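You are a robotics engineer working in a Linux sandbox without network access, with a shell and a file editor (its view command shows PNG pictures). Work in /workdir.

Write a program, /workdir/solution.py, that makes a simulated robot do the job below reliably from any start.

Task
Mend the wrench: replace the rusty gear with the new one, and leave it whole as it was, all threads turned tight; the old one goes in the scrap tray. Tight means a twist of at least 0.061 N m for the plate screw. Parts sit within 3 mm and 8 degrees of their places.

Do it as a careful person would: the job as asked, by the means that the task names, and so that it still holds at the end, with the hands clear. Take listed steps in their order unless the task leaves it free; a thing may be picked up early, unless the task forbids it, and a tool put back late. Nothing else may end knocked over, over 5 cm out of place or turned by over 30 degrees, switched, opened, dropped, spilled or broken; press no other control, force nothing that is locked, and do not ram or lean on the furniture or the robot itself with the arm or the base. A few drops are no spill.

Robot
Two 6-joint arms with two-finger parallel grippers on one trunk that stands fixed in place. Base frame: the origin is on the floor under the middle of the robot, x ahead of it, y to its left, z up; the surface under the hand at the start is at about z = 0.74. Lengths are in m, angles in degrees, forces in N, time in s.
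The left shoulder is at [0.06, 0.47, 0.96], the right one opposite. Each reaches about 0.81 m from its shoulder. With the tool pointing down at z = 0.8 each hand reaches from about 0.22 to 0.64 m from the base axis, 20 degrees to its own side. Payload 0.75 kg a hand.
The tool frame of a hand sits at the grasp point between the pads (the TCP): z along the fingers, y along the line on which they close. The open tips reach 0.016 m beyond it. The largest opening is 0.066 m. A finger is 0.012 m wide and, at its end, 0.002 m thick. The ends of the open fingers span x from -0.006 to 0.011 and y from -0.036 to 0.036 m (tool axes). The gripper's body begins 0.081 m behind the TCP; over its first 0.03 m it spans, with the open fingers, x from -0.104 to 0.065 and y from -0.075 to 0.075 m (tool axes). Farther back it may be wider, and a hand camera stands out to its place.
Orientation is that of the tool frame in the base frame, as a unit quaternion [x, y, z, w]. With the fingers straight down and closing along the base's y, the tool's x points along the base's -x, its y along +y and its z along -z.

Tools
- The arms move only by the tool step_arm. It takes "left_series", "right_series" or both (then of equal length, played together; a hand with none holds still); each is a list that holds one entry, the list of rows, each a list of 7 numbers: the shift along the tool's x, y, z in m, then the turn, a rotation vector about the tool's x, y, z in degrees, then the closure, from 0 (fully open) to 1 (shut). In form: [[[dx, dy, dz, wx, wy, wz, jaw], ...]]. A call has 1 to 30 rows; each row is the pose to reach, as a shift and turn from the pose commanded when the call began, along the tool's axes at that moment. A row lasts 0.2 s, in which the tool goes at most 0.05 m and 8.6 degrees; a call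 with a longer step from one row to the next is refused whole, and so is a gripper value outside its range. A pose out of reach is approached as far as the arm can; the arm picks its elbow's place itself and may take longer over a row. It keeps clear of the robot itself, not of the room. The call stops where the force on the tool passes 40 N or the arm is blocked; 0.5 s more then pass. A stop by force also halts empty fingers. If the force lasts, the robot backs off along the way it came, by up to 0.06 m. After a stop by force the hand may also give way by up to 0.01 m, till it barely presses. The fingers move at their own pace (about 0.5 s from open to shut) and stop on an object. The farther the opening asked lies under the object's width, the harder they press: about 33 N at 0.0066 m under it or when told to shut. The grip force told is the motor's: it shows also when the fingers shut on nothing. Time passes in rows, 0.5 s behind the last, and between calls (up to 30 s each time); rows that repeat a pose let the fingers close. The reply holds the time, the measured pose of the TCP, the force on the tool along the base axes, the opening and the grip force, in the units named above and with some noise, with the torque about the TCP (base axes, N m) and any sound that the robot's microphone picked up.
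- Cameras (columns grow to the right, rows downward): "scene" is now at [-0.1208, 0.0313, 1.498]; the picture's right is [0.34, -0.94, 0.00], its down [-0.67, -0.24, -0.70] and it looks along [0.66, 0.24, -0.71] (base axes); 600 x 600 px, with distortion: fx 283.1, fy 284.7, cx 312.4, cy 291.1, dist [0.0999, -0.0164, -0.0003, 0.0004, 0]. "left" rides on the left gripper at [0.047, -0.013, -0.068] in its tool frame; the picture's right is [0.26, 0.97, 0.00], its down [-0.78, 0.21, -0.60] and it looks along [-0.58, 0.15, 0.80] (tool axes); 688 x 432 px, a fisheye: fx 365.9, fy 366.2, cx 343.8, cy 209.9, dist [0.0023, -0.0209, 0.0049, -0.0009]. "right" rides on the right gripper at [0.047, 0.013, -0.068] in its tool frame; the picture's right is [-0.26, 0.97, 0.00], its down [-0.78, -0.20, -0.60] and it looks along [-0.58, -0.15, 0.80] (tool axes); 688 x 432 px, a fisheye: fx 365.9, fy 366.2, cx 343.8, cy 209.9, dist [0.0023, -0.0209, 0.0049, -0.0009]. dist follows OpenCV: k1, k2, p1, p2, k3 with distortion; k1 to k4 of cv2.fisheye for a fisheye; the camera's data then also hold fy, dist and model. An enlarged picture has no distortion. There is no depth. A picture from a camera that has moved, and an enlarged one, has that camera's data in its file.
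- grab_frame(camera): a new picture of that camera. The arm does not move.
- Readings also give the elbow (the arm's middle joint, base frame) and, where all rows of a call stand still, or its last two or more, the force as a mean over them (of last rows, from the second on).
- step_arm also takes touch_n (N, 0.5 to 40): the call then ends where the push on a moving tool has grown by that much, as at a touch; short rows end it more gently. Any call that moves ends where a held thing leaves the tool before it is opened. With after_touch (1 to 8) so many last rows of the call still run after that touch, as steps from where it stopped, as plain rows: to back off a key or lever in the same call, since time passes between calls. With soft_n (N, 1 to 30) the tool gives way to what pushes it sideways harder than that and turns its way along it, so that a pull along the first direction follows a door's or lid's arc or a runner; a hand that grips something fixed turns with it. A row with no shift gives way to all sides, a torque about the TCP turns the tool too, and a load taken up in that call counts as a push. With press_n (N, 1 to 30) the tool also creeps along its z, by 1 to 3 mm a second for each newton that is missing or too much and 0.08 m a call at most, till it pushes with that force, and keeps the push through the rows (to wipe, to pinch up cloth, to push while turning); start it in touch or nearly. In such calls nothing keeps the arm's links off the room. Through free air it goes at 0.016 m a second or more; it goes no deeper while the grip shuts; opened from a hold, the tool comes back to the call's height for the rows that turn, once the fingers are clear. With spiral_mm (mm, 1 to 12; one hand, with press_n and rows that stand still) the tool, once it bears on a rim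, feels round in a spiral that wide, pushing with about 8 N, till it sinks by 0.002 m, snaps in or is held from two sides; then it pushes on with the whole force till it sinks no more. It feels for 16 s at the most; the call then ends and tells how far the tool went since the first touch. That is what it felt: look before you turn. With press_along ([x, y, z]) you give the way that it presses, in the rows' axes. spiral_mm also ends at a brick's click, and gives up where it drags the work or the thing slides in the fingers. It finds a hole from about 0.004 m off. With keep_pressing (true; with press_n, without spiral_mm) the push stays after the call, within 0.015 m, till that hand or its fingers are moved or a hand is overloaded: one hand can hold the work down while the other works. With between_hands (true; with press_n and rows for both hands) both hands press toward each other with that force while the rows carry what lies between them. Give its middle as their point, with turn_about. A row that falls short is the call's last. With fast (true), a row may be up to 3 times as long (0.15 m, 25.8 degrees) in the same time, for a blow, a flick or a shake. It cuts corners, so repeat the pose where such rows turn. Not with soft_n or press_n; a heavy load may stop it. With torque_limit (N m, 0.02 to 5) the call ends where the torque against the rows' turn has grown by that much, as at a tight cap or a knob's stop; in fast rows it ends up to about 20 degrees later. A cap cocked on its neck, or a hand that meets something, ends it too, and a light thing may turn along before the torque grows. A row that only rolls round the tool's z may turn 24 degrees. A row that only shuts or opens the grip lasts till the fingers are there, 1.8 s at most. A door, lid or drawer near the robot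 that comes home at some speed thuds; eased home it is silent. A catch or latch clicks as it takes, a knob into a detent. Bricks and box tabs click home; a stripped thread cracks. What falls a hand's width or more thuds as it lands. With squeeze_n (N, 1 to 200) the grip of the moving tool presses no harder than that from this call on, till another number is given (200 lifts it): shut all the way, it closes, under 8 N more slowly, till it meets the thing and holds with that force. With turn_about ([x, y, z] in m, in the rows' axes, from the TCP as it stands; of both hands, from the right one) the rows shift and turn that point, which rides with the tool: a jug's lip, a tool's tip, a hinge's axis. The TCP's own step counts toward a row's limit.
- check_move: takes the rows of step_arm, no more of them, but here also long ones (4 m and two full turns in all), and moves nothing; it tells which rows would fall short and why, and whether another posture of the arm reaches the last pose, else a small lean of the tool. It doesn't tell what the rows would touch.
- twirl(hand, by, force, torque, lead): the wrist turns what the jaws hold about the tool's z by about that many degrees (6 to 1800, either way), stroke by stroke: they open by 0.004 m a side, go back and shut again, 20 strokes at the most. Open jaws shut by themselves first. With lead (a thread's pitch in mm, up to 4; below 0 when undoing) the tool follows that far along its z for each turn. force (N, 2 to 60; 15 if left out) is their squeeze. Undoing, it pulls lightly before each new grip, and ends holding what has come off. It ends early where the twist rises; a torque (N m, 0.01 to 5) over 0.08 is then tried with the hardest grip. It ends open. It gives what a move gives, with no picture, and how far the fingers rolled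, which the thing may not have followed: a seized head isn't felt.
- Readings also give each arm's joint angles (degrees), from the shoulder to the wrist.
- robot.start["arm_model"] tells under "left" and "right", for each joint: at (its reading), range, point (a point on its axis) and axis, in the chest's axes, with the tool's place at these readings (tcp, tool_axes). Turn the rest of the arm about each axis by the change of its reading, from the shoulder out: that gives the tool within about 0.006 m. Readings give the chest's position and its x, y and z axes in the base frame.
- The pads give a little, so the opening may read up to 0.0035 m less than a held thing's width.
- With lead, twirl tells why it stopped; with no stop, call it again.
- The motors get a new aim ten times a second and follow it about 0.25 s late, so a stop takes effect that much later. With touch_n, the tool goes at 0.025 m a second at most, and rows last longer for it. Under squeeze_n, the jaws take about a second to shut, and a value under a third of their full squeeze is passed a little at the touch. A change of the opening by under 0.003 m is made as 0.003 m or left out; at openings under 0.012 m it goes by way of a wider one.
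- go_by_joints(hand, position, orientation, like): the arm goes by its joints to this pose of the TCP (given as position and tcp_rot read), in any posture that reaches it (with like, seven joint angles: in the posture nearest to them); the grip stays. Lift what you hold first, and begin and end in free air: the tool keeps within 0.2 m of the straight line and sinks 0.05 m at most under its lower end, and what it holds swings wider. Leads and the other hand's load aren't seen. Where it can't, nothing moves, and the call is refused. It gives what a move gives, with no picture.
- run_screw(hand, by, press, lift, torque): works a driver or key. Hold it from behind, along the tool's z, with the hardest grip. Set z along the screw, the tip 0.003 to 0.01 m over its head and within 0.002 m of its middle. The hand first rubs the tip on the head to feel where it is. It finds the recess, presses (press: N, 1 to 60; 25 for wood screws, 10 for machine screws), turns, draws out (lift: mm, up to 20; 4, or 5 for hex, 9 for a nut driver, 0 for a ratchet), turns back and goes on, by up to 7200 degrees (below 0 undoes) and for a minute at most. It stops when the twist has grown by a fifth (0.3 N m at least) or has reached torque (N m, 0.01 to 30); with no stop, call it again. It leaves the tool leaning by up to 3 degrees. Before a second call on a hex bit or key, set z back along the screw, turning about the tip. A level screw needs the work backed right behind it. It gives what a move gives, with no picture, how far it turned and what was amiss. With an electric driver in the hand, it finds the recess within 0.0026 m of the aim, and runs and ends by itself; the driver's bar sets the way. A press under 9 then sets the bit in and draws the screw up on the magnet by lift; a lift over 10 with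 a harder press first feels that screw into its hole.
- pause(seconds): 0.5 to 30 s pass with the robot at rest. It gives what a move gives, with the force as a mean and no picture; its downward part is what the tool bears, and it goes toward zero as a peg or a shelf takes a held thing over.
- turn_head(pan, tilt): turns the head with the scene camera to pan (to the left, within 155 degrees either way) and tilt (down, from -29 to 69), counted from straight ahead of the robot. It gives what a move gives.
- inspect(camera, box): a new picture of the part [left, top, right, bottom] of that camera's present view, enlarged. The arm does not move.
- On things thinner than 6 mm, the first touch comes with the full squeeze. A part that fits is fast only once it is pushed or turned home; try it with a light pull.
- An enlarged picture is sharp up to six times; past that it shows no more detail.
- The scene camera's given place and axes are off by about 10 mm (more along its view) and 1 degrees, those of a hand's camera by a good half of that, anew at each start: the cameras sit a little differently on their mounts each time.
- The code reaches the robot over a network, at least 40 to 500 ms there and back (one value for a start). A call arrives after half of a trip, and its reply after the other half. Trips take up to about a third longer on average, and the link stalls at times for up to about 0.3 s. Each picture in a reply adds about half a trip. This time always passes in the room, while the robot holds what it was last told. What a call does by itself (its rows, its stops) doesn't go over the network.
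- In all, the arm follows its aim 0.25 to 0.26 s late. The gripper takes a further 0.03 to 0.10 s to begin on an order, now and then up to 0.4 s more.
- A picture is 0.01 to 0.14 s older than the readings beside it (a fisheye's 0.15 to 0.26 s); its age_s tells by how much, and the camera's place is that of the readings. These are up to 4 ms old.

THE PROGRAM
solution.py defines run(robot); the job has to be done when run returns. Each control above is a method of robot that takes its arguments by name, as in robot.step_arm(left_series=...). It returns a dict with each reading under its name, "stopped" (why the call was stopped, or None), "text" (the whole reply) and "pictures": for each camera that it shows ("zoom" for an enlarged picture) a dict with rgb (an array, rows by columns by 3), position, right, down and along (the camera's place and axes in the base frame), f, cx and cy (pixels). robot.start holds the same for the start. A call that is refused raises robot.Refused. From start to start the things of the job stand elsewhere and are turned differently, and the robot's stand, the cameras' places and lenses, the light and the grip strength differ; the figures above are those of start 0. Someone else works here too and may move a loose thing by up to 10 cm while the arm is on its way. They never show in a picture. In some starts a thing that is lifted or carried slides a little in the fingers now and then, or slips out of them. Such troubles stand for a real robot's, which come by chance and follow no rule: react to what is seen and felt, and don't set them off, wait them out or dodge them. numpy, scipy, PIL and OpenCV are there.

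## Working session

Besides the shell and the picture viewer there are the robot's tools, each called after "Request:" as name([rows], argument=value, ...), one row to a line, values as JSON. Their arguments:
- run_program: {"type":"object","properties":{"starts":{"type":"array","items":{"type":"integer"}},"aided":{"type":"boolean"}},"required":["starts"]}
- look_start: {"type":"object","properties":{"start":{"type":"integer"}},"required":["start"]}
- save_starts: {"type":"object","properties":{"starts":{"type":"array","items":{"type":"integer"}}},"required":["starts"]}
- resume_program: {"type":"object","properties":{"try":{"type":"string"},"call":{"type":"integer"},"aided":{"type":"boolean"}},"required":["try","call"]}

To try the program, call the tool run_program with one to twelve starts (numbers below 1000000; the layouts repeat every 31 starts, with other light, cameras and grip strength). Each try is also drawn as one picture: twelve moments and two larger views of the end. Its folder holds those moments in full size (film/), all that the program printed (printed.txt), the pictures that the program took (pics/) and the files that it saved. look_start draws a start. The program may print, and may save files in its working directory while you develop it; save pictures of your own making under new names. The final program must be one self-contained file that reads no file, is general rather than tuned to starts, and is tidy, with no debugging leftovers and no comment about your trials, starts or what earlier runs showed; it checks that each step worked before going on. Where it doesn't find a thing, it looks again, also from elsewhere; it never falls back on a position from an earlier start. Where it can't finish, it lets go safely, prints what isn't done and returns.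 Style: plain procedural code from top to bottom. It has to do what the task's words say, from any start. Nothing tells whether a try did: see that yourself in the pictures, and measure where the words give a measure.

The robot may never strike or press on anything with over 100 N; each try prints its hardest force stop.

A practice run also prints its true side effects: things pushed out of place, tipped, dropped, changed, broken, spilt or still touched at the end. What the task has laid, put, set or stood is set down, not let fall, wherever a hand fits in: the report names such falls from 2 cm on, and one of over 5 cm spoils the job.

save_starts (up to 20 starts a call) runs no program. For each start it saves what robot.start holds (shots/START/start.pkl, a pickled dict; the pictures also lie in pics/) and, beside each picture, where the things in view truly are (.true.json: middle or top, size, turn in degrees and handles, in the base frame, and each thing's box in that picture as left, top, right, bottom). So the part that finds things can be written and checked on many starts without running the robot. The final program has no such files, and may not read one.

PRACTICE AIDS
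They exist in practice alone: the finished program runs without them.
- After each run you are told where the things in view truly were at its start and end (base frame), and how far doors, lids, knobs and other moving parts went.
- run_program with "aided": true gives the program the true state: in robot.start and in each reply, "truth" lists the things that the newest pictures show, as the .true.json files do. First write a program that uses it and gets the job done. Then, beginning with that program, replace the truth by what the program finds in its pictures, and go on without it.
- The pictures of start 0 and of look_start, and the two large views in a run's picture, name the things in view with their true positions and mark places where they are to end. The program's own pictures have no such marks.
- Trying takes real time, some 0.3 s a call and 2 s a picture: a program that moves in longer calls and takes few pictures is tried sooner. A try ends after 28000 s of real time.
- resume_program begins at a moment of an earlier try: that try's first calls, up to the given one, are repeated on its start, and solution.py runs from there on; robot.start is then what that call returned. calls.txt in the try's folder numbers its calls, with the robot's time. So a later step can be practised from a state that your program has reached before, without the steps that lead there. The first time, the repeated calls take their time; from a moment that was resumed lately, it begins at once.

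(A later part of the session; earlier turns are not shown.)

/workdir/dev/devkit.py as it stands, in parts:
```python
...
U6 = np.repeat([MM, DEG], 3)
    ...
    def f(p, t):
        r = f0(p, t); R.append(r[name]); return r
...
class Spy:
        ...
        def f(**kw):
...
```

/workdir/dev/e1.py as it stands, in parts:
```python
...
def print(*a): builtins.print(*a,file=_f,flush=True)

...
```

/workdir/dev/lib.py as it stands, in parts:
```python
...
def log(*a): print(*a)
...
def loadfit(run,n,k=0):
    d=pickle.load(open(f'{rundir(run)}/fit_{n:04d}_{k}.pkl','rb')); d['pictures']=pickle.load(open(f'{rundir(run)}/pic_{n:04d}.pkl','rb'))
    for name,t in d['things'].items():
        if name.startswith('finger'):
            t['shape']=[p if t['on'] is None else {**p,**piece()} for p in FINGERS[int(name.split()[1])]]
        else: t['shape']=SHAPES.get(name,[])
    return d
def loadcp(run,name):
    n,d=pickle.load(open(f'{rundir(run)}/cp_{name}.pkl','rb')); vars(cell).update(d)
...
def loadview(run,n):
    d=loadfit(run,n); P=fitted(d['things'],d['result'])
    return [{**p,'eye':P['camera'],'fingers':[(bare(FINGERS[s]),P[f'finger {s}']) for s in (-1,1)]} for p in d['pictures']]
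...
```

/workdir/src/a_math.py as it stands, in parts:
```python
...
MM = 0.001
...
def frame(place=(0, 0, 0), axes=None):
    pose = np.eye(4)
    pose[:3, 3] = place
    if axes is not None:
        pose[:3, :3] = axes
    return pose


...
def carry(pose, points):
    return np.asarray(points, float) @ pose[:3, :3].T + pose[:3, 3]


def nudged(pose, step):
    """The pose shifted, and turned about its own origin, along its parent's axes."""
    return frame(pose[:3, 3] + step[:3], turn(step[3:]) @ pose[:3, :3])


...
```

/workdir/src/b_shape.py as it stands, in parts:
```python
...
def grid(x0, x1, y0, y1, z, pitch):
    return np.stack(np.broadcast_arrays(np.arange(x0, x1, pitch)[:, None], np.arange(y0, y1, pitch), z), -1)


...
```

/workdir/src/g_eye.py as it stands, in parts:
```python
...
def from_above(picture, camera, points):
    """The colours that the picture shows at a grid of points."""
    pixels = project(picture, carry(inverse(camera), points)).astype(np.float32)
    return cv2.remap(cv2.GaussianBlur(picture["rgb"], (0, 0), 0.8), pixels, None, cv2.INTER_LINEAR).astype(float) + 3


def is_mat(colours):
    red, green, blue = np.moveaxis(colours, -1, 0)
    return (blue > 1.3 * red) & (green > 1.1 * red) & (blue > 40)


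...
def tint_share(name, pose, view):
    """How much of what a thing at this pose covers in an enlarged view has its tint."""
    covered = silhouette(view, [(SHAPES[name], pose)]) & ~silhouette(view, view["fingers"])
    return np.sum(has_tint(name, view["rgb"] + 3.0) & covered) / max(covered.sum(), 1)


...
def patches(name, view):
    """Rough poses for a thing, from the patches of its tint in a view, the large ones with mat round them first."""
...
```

```bash
cd /workdir && cat > dev/t69.py <<'EOF'
exec(open('/workdir/dev/lib.py').read())
import re,collections
S=collections.defaultdict(list)
def add(k,c,s,ref=None):
    r,g,b=np.median(c,0)+3; S[k].append((np.log(r/b),np.log(r/g),np.log(g/b),(r+g+b)/3/(ref or 1),s)); return (r+g+b)/3
done=set()
for d in sorted(glob.glob('runs/03[89]_*')+glob.glob('runs/04*')):
    run=d[5:]; s=int(run.split('start')[1])
    if s in done: continue
    done.add(s); L=open(d+'/log.txt',errors='ignore').read()
    n=int(re.search(r'\[(\d+)\] fit',L)[1]); f=loadfit(run,n); v={**f['pictures'][0],'eye':f['result']['camera']['pose']}
    S['share scene'].append((f['result']['board']['share'],s))
    ms=add('scene mat',from_above(v,v['eye'],grid(.04,.18,-.19,-.1,0,.003)).reshape(-1,3)-3,s)
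    m=re.search(r'\[(\d+)\] identify new gear True.*\[([^\]]*)\] (\d+)%',L); P=nudged(frame(),np.array(m[2].split(),float)*U6)
    S['scene gear found'].append((min([np.linalg.norm(p[:2,3]-P[:2,3])/MM for p in (loadcp(run,'survey'),patches.__closure__[0].cell_contents('new gear',v))[1][:2]]+[999]),s))
    w=loadview(run,int(m[1]))[-1]; c=w['rgb'].reshape(-1,3)[::7].astype(float); ml=add('left mat',c[is_mat(c+3)],s)
    add('left gear top',from_above(w,w['eye'],carry(P,grid(-5,5,-5,5,55,1)*MM)).reshape(-1,3)-3,s,ml)
    S['gear tint'].append((tint_share('new gear',P,w),s))
    w=loadview(run,22)[-1] if os.path.exists(d+'/pic_0022.pkl') else None
    if w: add('left lever',from_above(w,w['eye'],grid(-2,2,-40,-26,45,.5)*MM).reshape(-1,3)-3,s)
    for k in ('finger -1','finger 1'): S['share finger'].append((int(re.search(k+r' (\d+)%',L)[1]),s))
for k,v in S.items():
    v=np.array(v); print(k,len(v),' | '.join('%.2f..%.2f sd %.2f (%d,%d)'%(c.min(),c.max(),c.std(),v[c.argmin(),-1],v[c.argmax(),-1]) for c in v.T[:-1]))
S=collections.defaultdict(list)
for d in sorted(glob.glob('runs/03[89]_*')+glob.glob('runs/04*')):
    L=open(d+'/log.txt',errors='ignore').read().split('\n')
    for i,l in enumerate(L):
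        m=re.match(r'\[(\d+)\] +([a-z ]+) on (\w+)',l)
        if m and m[2]!='body':
            j=i
            while '] fit' not in L[j]: j-=1
            q=re.search(m[2]+r' (\d+)%/(\d+)',L[j]); S[m[2],m[3]].append((int(q[1]),int(q[2]),d[5:8]+d[14:],int(m[1])))
        m=re.match(r'\[(\d+)\] identify (\w+ screw|pawl) .* (\d+)%/(\d+)',l)
        if m: S['id',m[2][-5:]].append((int(m[3]),int(m[4]),d[5:8]+d[14:],int(m[1])))
for k,v in S.items(): print(k,len(v),'median',np.median([x[0] for x in v]),sorted(v)[:3])
EOF
python3 dev/t69.py
```

```text
share scene 34 0.94..0.98 sd 0.01 (16,14)
scene mat 34 -0.60..-0.35 sd 0.06 (102,98) | -0.31..-0.14 sd 0.04 (102,18) | -0.31..-0.20 sd 0.03 (103,6) | 81.67..119.33 sd 9.71 (99,11)
scene gear found 34 1.94..8.10 sd 1.29 (96,5)
left mat 34 -0.54..-0.30 sd 0.06 (101,17) | -0.25..-0.12 sd 0.04 (15,17) | -0.29..-0.17 sd 0.03 (93,17) | 68.33..124.33 sd 13.82 (13,6)
left gear top 34 -0.16..0.06 sd 0.06 (93,6) | -0.07..0.06 sd 0.03 (96,6) | -0.13..0.00 sd 0.03 (93,6) | 1.74..2.54 sd 0.20 (5,8)
gear tint 34 0.63..0.81 sd 0.05 (6,7)
left lever 34 0.69..0.95 sd 0.07 (101,100) | 0.76..0.95 sd 0.05 (47,100) | -0.10..0.02 sd 0.03 (93,17) | 95.67..142.00 sd 11.05 (13,47)
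share finger 68 84.00..100.00 sd 3.25 (93,1)
('lever', 'pawl') 56 median 81.0 [(78, 139, '04011', 39), (79, 132, '0407', 43), (79, 136, '03936', 48)]
('lever', 'hand') 45 median 73.0 [(68, 130, '03810', 1036), (69, 136, '03810', 80), (70, 127, '0407', 960)]
('plate', 'body') 229 median 90.0 [(82, 284, '04016', 573), (83, 273, '03810', 318), (83, 344, '04016', 899)]
('id', 'pawl') 97 median 89.0 [(81, 169, '04016', 330), (82, 172, '04011', 312), (83, 168, '0405', 310)]
('id', 'screw') 193 median 70.0 [(49, 180, '0386', 582), (51, 176, '03813', 562), (58, 160, '04016', 899)]
('plate', 'hand') 36 median 92.0 [(86, 384, '04017', 365), (87, 390, '04012', 372), (88, 375, '0382', 361)]
('near screw', 'plate') 36 median 77.0 [(65, 118, '04017', 873), (66, 112, '04012', 372), (68, 119, '03810', 355)]
('far screw', 'plate') 36 median 82.0 [(43, 111, '04018', 554), (76, 105, '03810', 624), (77, 115, '04012', 372)]
('rusty gear', 'body') 19 median 78.0 [(70, 100, '04017', 388), (71, 91, '0405', 367), (72, 95, '04016', 387)]
('rusty gear', 'hand') 28 median 85.0 [(72, 118, '04017', 750), (74, 120, '04017', 418), (75, 151, '0386', 380)]
('tray', 'None') 23 median 71.0 [(47, 78, '04017', 695), (52, 82, '04017', 616), (53, 84, '04017', 562)]
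('new gear', 'None') 91 median 90.0 [(82, 341, '0386', 463), (83, 331, '04016', 441), (83, 334, '04194', 61)]
('new gear', 'hand') 22 median 90.0 [(77, 320, '03810', 465), (79, 339, '04015', 476), (83, 322, '0404', 449)]
('new gear', 'body') 18 median 98.0 [(95, 327, '03810', 595), (95, 330, '04016', 497), (96, 331, '0382', 491)]
('plate', 'None') 19 median 89.0 [(86, 437, '04018', 539), (86, 444, '03810', 612), (87, 441, '04012', 536)]
('lever', 'None') 18 median 81.0 [(78, 141, '04019', 921), (78, 142, '03814', 1060), (79, 139, '03810', 1024)]
('rusty gear', 'None') 6 median 78.0 [(67, 126, '04017', 733), (76, 124, '04017', 543), (77, 123, '04017', 490)]
```

```bash
cd /workdir; ls; wc -l src/*.py; ls runs 2>/dev/null | tail -5; grep -n "def is_mat" -A12 src/*.py
```

```text
dev
pics
runs
shots
solution.py
src
src_v1
src_v2
src_v3
src_v4
src_v5
src_v6
src_v7
src_v8
start0
  100 src/a_math.py
  114 src/b_shape.py
  170 src/c_fit.py
   45 src/d_kin.py
   68 src/e_things.py
  387 src/f_arm.py
  256 src/g_eye.py
  530 src/h_job.py
   41 src/i_run.py
 1711 total
041_start95
041_start96
041_start97
041_start98
041_start99
src/g_eye.py:21:def is_mat(colours):
src/g_eye.py-22-    red, green, blue = np.moveaxis(colours, -1, 0)
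src/g_eye.py-23-    return (blue > 1.3 * red) & (green > 1.1 * red) & (blue > 40)
src/g_eye.py-24-
src/g_eye.py-25-
src/g_eye.py-26-def has_tint(name, colours):
src/g_eye.py-27-    """Where the colours are those of this thing."""
src/g_eye.py-28-    red, green, blue = np.moveaxis(colours, -1, 0)
src/g_eye.py-29-    light = colours.mean(-1) / np.median(np.r_[colours[is_mat(colours)].ravel(), 80])
src/g_eye.py-30-    warm = np.log(red / blue)
src/g_eye.py-31-    return {"lever": (red > 2 * green) & (green < 1.35 * blue),
src/g_eye.py-32-            "tray": (red > 1.6 * green) & (green > 1.35 * blue) & (light > 0.7),
src/g_eye.py-33-            "plate": (light < 0.5) & (np.abs(warm) < 0.4),
```

```bash
cd /workdir; cat src/a_math.py src/b_shape.py src/c_fit.py
```

```text
from types import SimpleNamespace

import cv2
import numpy as np
from scipy.linalg import block_diag
from scipy.ndimage import gaussian_filter1d, maximum_filter1d
from scipy.signal import fftconvolve
from scipy.spatial import ConvexHull
from scipy.spatial.transform import Rotation

MM = 0.001
DEG = np.pi / 180
UP = np.array([0.0, 0.0, 1.0])


# ---------------------------------------------------------------- poses

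def turn(vector):
    return Rotation.from_rotvec(vector).as_matrix()


def turn_vector(matrix):
    return Rotation.from_matrix(matrix[:3, :3]).as_rotvec()


def frame(place=(0, 0, 0), axes=None):
    pose = np.eye(4)
    pose[:3, 3] = place
    if axes is not None:
        pose[:3, :3] = axes
    return pose


def yawed(degrees):
    return frame(axes=turn(UP * degrees * DEG))


def heading(pose):
    """The yaw of a pose, going by its y axis, in degrees."""
    return np.arctan2(-pose[0, 1], pose[1, 1]) / DEG


def inverse(pose):
    return frame(-pose[:3, :3].T @ pose[:3, 3], pose[:3, :3].T)


def carry(pose, points):
    return np.asarray(points, float) @ pose[:3, :3].T + pose[:3, 3]


def nudged(pose, step):
    """The pose shifted, and turned about its own origin, along its parent's axes."""
    return frame(pose[:3, 3] + step[:3], turn(step[3:]) @ pose[:3, :3])


def gap(goal, pose):
    """The step that nudges pose onto goal."""
    return np.r_[goal[:3, 3] - pose[:3, 3], turn_vector(goal[:3, :3] @ pose[:3, :3].T)]


def unit(vectors):
    return vectors / (np.linalg.norm(vectors, axis=-1, keepdims=True) + 1e-12)


def squared_up(axes):
    u, _, v = np.linalg.svd(axes)
    return u @ v


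def spread(shift_mm, turn_deg):
    """A pose covariance from standard deviations, one number or three for each half."""
    return np.diag(np.r_[np.ones(3) * shift_mm * MM, np.ones(3) * turn_deg * DEG] ** 2)


# ---------------------------------------------------------------- cameras

def told_camera(picture):
    axes = np.array([picture["right"], picture["down"], picture["along"]]).T
    return frame(picture["position"], squared_up(axes))


def project(picture, points):
    """Pixels of points given in the camera's own axes."""
    x, y, z = np.moveaxis(np.asarray(points, float), -1, 0)
    k = picture.get("dist")
    if picture.get("model") == "fisheye":
        r = np.hypot(x, y) + 1e-12
        angle = np.arctan2(r, z)
        scale = angle * np.polyval([k[3], k[2], k[1], k[0], 1], np.minimum(angle, 1.3) ** 2) / r
        x, y = x * scale, y * scale
    else:
        x, y = x / np.maximum(z, 1e-4), y / np.maximum(z, 1e-4)
        if k is not None:
            r2 = np.minimum(x * x + y * y, 3.0)
            scale = np.polyval([k[4], k[1], k[0], 1], r2)
            x, y = (x * scale + 2 * k[2] * x * y + k[3] * (r2 + 2 * x * x),
                    y * scale + 2 * k[3] * x * y + k[2] * (r2 + 2 * y * y))
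    return np.stack([picture["f"] * x + picture["cx"] - 0.5,
                     picture.get("fy", picture["f"]) * y + picture["cy"] - 0.5], -1)


# ---------------------------------------------------------------- shapes
# A shape is a list of pieces. A piece has edge samples (point, tangent, the normals of the two
# faces that meet there, fillet, look as an outline, look as a crease) and may hide what is behind it.

NONE, WARM, MAT, RED, DARK, ANY = range(6)


def disc(radius, count=48):
    angle = (np.arange(count) + 0.5) * 2 * np.pi / count
    return radius * np.stack([np.cos(angle), np.sin(angle)], 1)


def oblong(x0, x1, y0, y1):
    return np.array([[x0, y0], [x1, y0], [x1, y1], [x0, y1]])


def grid(x0, x1, y0, y1, z, pitch):
    return np.stack(np.broadcast_arrays(np.arange(x0, x1, pitch)[:, None], np.arange(y0, y1, pitch), z), -1)


def pear(big, small, length):
    """The outline round a circle at the origin and a smaller one that lies length along -y."""
    lean = np.arcsin((big - small) / length)
    head = np.linspace(-lean, np.pi + lean, 40)
    tail = np.linspace(np.pi + lean, 2 * np.pi - lean, 30)
    return np.vstack([big * np.stack([np.cos(head), np.sin(head)], 1),
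                      small * np.stack([np.cos(tail), np.sin(tail)], 1) - [0, length]])


def edge(a, b, first, second, outline, crease=NONE, fillet=0.0, pitch=1.5 * MM):
    a, b = np.asarray(a, float), np.asarray(b, float)
    count = int(np.linalg.norm(b - a) / pitch + 0.437) or 1
    points = a + (np.arange(count)[:, None] + 0.5) / count * (b - a)
    rest = np.r_[unit(b - a), first, second, fillet, outline, crease]
    return np.hstack([points, np.tile(rest, (count, 1))])


def piece(edges=(), corners=None):
    part = {"edges": np.vstack([np.zeros((0, 15)), *edges])}
    if corners is not None:
        part.update(corners=corners, planes=np.unique(ConvexHull(corners).equations.round(7), axis=0),
                    middle=corners.mean(0), reach=np.linalg.norm(corners - corners.mean(0), axis=1).max())
    return part


def bare(shape):
    """The shape without edges: it only hides what is behind it."""
    return [{**part, **piece()} for part in shape]


def solids(shape):
    return [part for part in shape if "corners" in part]


def prism(outline, z0, z1, top=NONE, side=NONE, foot=NONE, crease=NONE, fillet=0.0, pitch=1.5 * MM):
    """An upright convex prism; top, side, foot and crease tell how those edges look."""
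    along = unit(np.roll(outline, -1, 0) - outline)
    normal = np.stack([along[:, 1], -along[:, 0], 0 * along[:, 0]], 1)
    before = np.roll(normal, 1, 0)
    core = outline - fillet * ((normal + before) / (1 + np.sum(normal * before, 1))[:, None])[:, :2]
    low, high = z0 + fillet, z1 - fillet
    edges = []
    for a, b, n, m in zip(core, np.roll(core, -1, 0), normal, before):
        edges.append(edge([*a, high], [*b, high], UP, n, top, crease, fillet, pitch))
        edges.append(edge([*a, low], [*b, low], -UP, n, foot, NONE, fillet, pitch))
        edges.append(edge([*a, low], [*a, high], m, n, side, NONE, fillet, pitch))
    edges = [e for e in edges if e[0, 13] or e[0, 14]]
    return piece(edges, np.array([[*p, z] for p in outline for z in (z0, z1)]))


def line_on_top(outline, z, look, pitch=1.5 * MM, closed=True):
    """A level line, such as a hole's rim; look tells how its inside differs from its outside."""
    edges = []
    for a, b in list(zip(outline, np.roll(outline, -1, 0)))[:None if closed else -1]:
        out = unit(np.array([b[1] - a[1], a[0] - b[0], 0]))
        edges.append(edge([*a, z], [*b, z], UP, unit(UP + 0.01 * out), NONE, look, 0.0, pitch))
    return piece(edges)


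def facing_edges(shape, pose, eye):
    """The edge samples of a shape that face the eye: points, tangents, outward directions, looks."""
    table = np.vstack([p["edges"] for p in shape])
    points, tangent, first, second = (table[:, i:i + 3] for i in (0, 3, 6, 9))
    sight = unit(carry(inverse(pose), eye) - points)
    a, b = np.sum(sight * first, 1), np.sum(sight * second, 1)
    outline = (a > 0) != (b > 0)
    look = np.where(outline, table[:, 13], np.where(a > 0, table[:, 14], NONE)).astype(int)
    out = unit(np.cross(tangent, sight))
    out *= np.sign(np.sum(out * np.where(outline[:, None], first + second, second - first), 1))[:, None]
    points = points + table[:, 12:13] * np.where(outline[:, None], out, unit(first + second))
    return carry(pose, points), tangent @ pose[:3, :3].T, out @ pose[:3, :3].T, look


def hidden(points, eye, shape, pose):
    """Which points lie behind the shape, seen from the eye."""
    back = inverse(pose)
    points, eye = carry(back, points), carry(back, eye)
    ray = eye - points
    sight = unit(ray)
    result = np.zeros(len(points), bool)
    for part in solids(shape):
        to_eye = eye - part["middle"]
        near = np.flatnonzero((sight @ to_eye) ** 2 > to_eye @ to_eye - part["reach"] ** 2)
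        if not len(near):
            continue
        height = points[near] @ part["planes"][:, :3].T + part["planes"][:, 3]
        rate = ray[near] @ part["planes"][:, :3].T + 1e-15
        crossing = -height / rate
        enter = np.where(rate < 0, crossing, 0).max(1, initial=0)
        leave = np.where(rate > 0, crossing, 1).min(1, initial=1)
        result[near] |= enter < leave
    return result


# ---------------------------------------------------------------- fitting shapes to pictures

def edge_strength(strip, look):
    """How much each place along the strips (inside to outside) looks like the wanted edge, 0 to 1."""
    slope = gaussian_filter1d(strip, 1.0, axis=1, order=1, mode="nearest")
    padded = np.pad(strip, ((0, 0), (3, 3), (0, 0)), mode="edge")
    inner, outer = padded[:, :-6] + 4, padded[:, 6:] + 4
    level = np.maximum(inner.mean(2), outer.mean(2)) + 12
    red, green, blue = np.moveaxis(slope, 2, 0)
    warm_in, warm_out = (np.log(c[..., 0] / c[..., 2]) for c in (inner, outer))
    red_in = np.log(inner[..., 0] / inner[..., 1])
    size = np.linalg.norm(slope, axis=2) / np.sqrt(3)
    choices = {WARM: (0.6 * (blue - red), (warm_in > 0.05) & (warm_out < np.maximum(warm_in - 0.5, 0.05))),
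               MAT: (0.6 * (red - blue), (warm_in < -0.1) & (warm_out > warm_in + 0.2)),
               RED: (0.6 * (green - red), (red_in > 0.55) & (inner[..., 0] > 35)),
               DARK: (slope.mean(2), True), ANY: (size, True)}
    response = np.zeros(size.shape)
    strength = np.zeros(size.shape)
    for kind, (value, fits) in choices.items():
        rows = look == kind
        response[rows] = value[rows]
        contrast = np.maximum(value * fits / level, 0)[rows]
        strength[rows] = contrast ** 2 / (contrast ** 2 + 0.06 ** 2)
    return response, strength


def edge_candidates(image, pixels, normals, look, reach):
    """For each sample, the offsets (px) and strengths of the likeliest edges along its normal."""
    steps = np.arange(-reach - 2, reach + 3)
    across = normals[:, ::-1] * [1, -1]
    strip = 0
    for aside in (-2, -1, 0, 1, 2):
        at = (pixels + aside * across)[:, None] + steps[:, None] * normals[:, None]
        strip = strip + cv2.remap(image, at.astype(np.float32), None, cv2.INTER_LINEAR,
                                  borderMode=cv2.BORDER_REPLICATE) / 5
    response, strength = edge_strength(strip, look)
    strength[(response < maximum_filter1d(response, 3, axis=1)) | (strength < 0.08)] = 0
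    strength[:, :2] = strength[:, -2:] = 0
    best = np.clip(np.argsort(-strength, 1)[:, :4], 1, len(steps) - 2)
    left, mid, right = (np.take_along_axis(response, best + i, 1) for i in (-1, 0, 1))
    fine = np.clip(0.5 * (right - left) / np.maximum(2 * mid - left - right, 1e-6), -0.5, 0.5)
    return steps[best] + fine, np.take_along_axis(strength, best, 1)


def samples_in_view(picture, camera, shape, pose, blockers):
    """The edge samples that the picture should show, with their pixels, normals and pixel gradients."""
    if not shape:
        return None
    eye = camera[:3, 3]
    points, tangent, out, look = facing_edges(shape, pose, eye)
    back = inverse(camera)
    pixels = project(picture, carry(back, points))
    size = np.array(picture["rgb"].shape[1::-1])
    index = np.flatnonzero((look != NONE) & np.all((pixels > 4) & (pixels < size - 5), 1)
                           & (carry(back, points)[:, 2] > 0.01))
    margin = np.linalg.norm(points[index] - eye, axis=1)[:, None] * 3 / picture["f"] * out[index]
    lifted = points[index] + 1.5 * MM * unit(eye - points[index])
    covered = np.zeros(len(index), bool)
    for other, other_pose in blockers:
        outside, inside = np.split(hidden(np.vstack([lifted + margin, lifted - margin]), eye, other, other_pose), 2)
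        covered |= outside if other_pose is pose else outside | inside
    index = index[~covered]
    if not len(index):
        return None
    points, pixels = points[index], pixels[index]
    slopes = np.stack([project(picture, carry(back, points + 1e-5 * axis)) - pixels for axis in np.eye(3)], 2) / 1e-5
    normals = unit(np.einsum("nij,nj->ni", slopes, tangent[index]))[:, ::-1] * [1, -1]
    normals *= np.sign(np.einsum("ni,nij,nj->n", normals, slopes, out[index]))[:, None]
    keep = np.sort(np.unique(np.c_[pixels // 4, np.round(normals)].astype(int), axis=0, return_index=True)[1])
    return {"points": points[keep], "pixels": pixels[keep], "normals": normals[keep],
            "look": look[index][keep], "gradient": np.einsum("ni,nij->nj", normals, slopes)[keep]}


def settle(rows, offsets, strengths, step, widths):
    """Soft matching of samples to edges, from wide to narrow; step is in units of the prior."""
    for width in widths:
        miss = offsets - (rows @ step)[:, None]
        weight = strengths * np.exp(-0.5 * (miss / width) ** 2)
        weight /= weight.sum(1, keepdims=True) + 0.25
        noise = max(2.0, width) ** 2
        normal = rows.T @ (rows * weight.sum(1)[:, None]) / noise + np.eye(len(step))
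        step = np.linalg.solve(normal, rows.T @ (weight * offsets).sum(1) / noise)
    miss = offsets - (rows @ step)[:, None]
    match = (strengths * np.exp(-0.5 * (miss / widths[-1]) ** 2)).max(1)
    return step, normal, match


def best_step(rows, offsets, strengths, step, doubt):
    """The step that puts most samples on edges, tried from several draws of the prior."""
    widths = np.geomspace(max(doubt / 2, 1.5), 1.0, 9)
    starts = [step]
    if doubt > 3:
        draws = np.random.default_rng(0).normal(size=(1500, len(step)))
        some = slice(None, None, len(rows) // 250 + 1)
        miss = offsets[some] - (draws @ rows[some].T)[:, :, None]
        score = (strengths[some] / (1 + (miss / (doubt / 4)) ** 2)).max(2).sum(1)
        starts += list(draws[np.argsort(-score)[:8]])
    results = [settle(rows, offsets, strengths, s, widths if i == 0 else widths[2:]) for i, s in enumerate(starts)]
    return max(results, key=lambda r: r[2].sum() - r[0] @ r[0])


def root_of(covariance):
    values, vectors = np.linalg.eigh(covariance)
    keep = values > 1e-12
    return vectors[:, keep] * np.sqrt(values[keep])


def poses_after(things, roots, step):
    """Each thing's pose on the board after the step, and the axes of what it is on."""
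    poses, axes = {None: frame()}, {}
    while len(axes) < len(things):
        for name, thing in things.items():
            if name not in poses and thing["on"] in poses:
                poses[name] = poses[thing["on"]] @ nudged(thing["pose"], roots[name] @ step)
                axes[name] = poses[thing["on"]][:3, :3]
    return poses, axes


def pixel_slopes(seen, name, things, roots, poses, axes):
    """How the samples move across their edges with the step, if they are fixed to this thing."""
    rows = 0
    while name is not None:
        lever = np.cross(seen["points"] - poses[name][:3, 3], seen["gradient"])
        rows = rows + np.hstack([seen["gradient"] @ axes[name], lever @ axes[name]]) @ roots[name]
        name = things[name]["on"]
    return rows


def fit(pictures, things):
    """Fit the poses of the things to pictures taken by the thing named "camera", or from their own "eye".

    A thing has a shape, the name of the thing it is on, its pose there and a doubt (covariance).
    Returns for each its pose and doubt, how many samples were shown, and the share that met an edge.
    """
    images = [p["rgb"].astype(np.float32) for p in pictures]
    roots = dict(zip(things, np.split(block_diag(*[root_of(t["doubt"]) for t in things.values()]), len(things))))
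    step = np.zeros(roots["camera"].shape[1])
    normal, owners, match, doubt = np.eye(len(step)), np.array([""]), np.zeros(1), None
    for _ in range(7):
        poses, axes = poses_after(things, roots, step)
        blockers = [(t["shape"], poses[n]) for n, t in things.items() if t["shape"]]
        batches = []
        for picture, image in zip(pictures, images):
            for name, thing in things.items():
                seen = samples_in_view(picture, picture.get("eye", poses["camera"]), thing["shape"], poses[name],
                                       blockers + picture.get("fingers", []))
                if seen:
                    rows, own = (pixel_slopes(seen, n, things, roots, poses, axes) for n in (name, "camera"))
                    batches.append((name, image, seen, rows - own))
        if not batches:
            break
        rows = np.vstack([b[3] for b in batches])
        owners = np.concatenate([[b[0]] * len(b[3]) for b in batches])
        doubts = [doubt or np.median(np.linalg.norm(b[3], axis=1)) for b in batches]
        found = [edge_candidates(image, seen["pixels"], seen["normals"], seen["look"], int(np.clip(2.5 * d, 5, 90)))
                 for (_, image, seen, _), d in zip(batches, doubts)]
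        offsets = np.vstack([f[0] for f in found]) + (rows @ step)[:, None]
        before = step
        step, normal, match = best_step(rows, offsets, np.vstack([f[1] for f in found]), step, max(doubts))
        moved = np.abs(rows @ (step - before)).max()
        if moved < 1 and max(doubts) <= 3:
            break
        doubt = min(max(doubts) / 2, max(moved / 3, 2))
    covariance = np.linalg.inv(normal)
    return {name: {"pose": nudged(thing["pose"], roots[name] @ step),
                   "doubt": roots[name] @ covariance @ roots[name].T,
                   "shown": int(np.sum(owners == name)),
                   "share": np.sum(match[owners == name] > 0.2) / max(np.sum(owners == name), 20)}
            for name, thing in things.items()}
```

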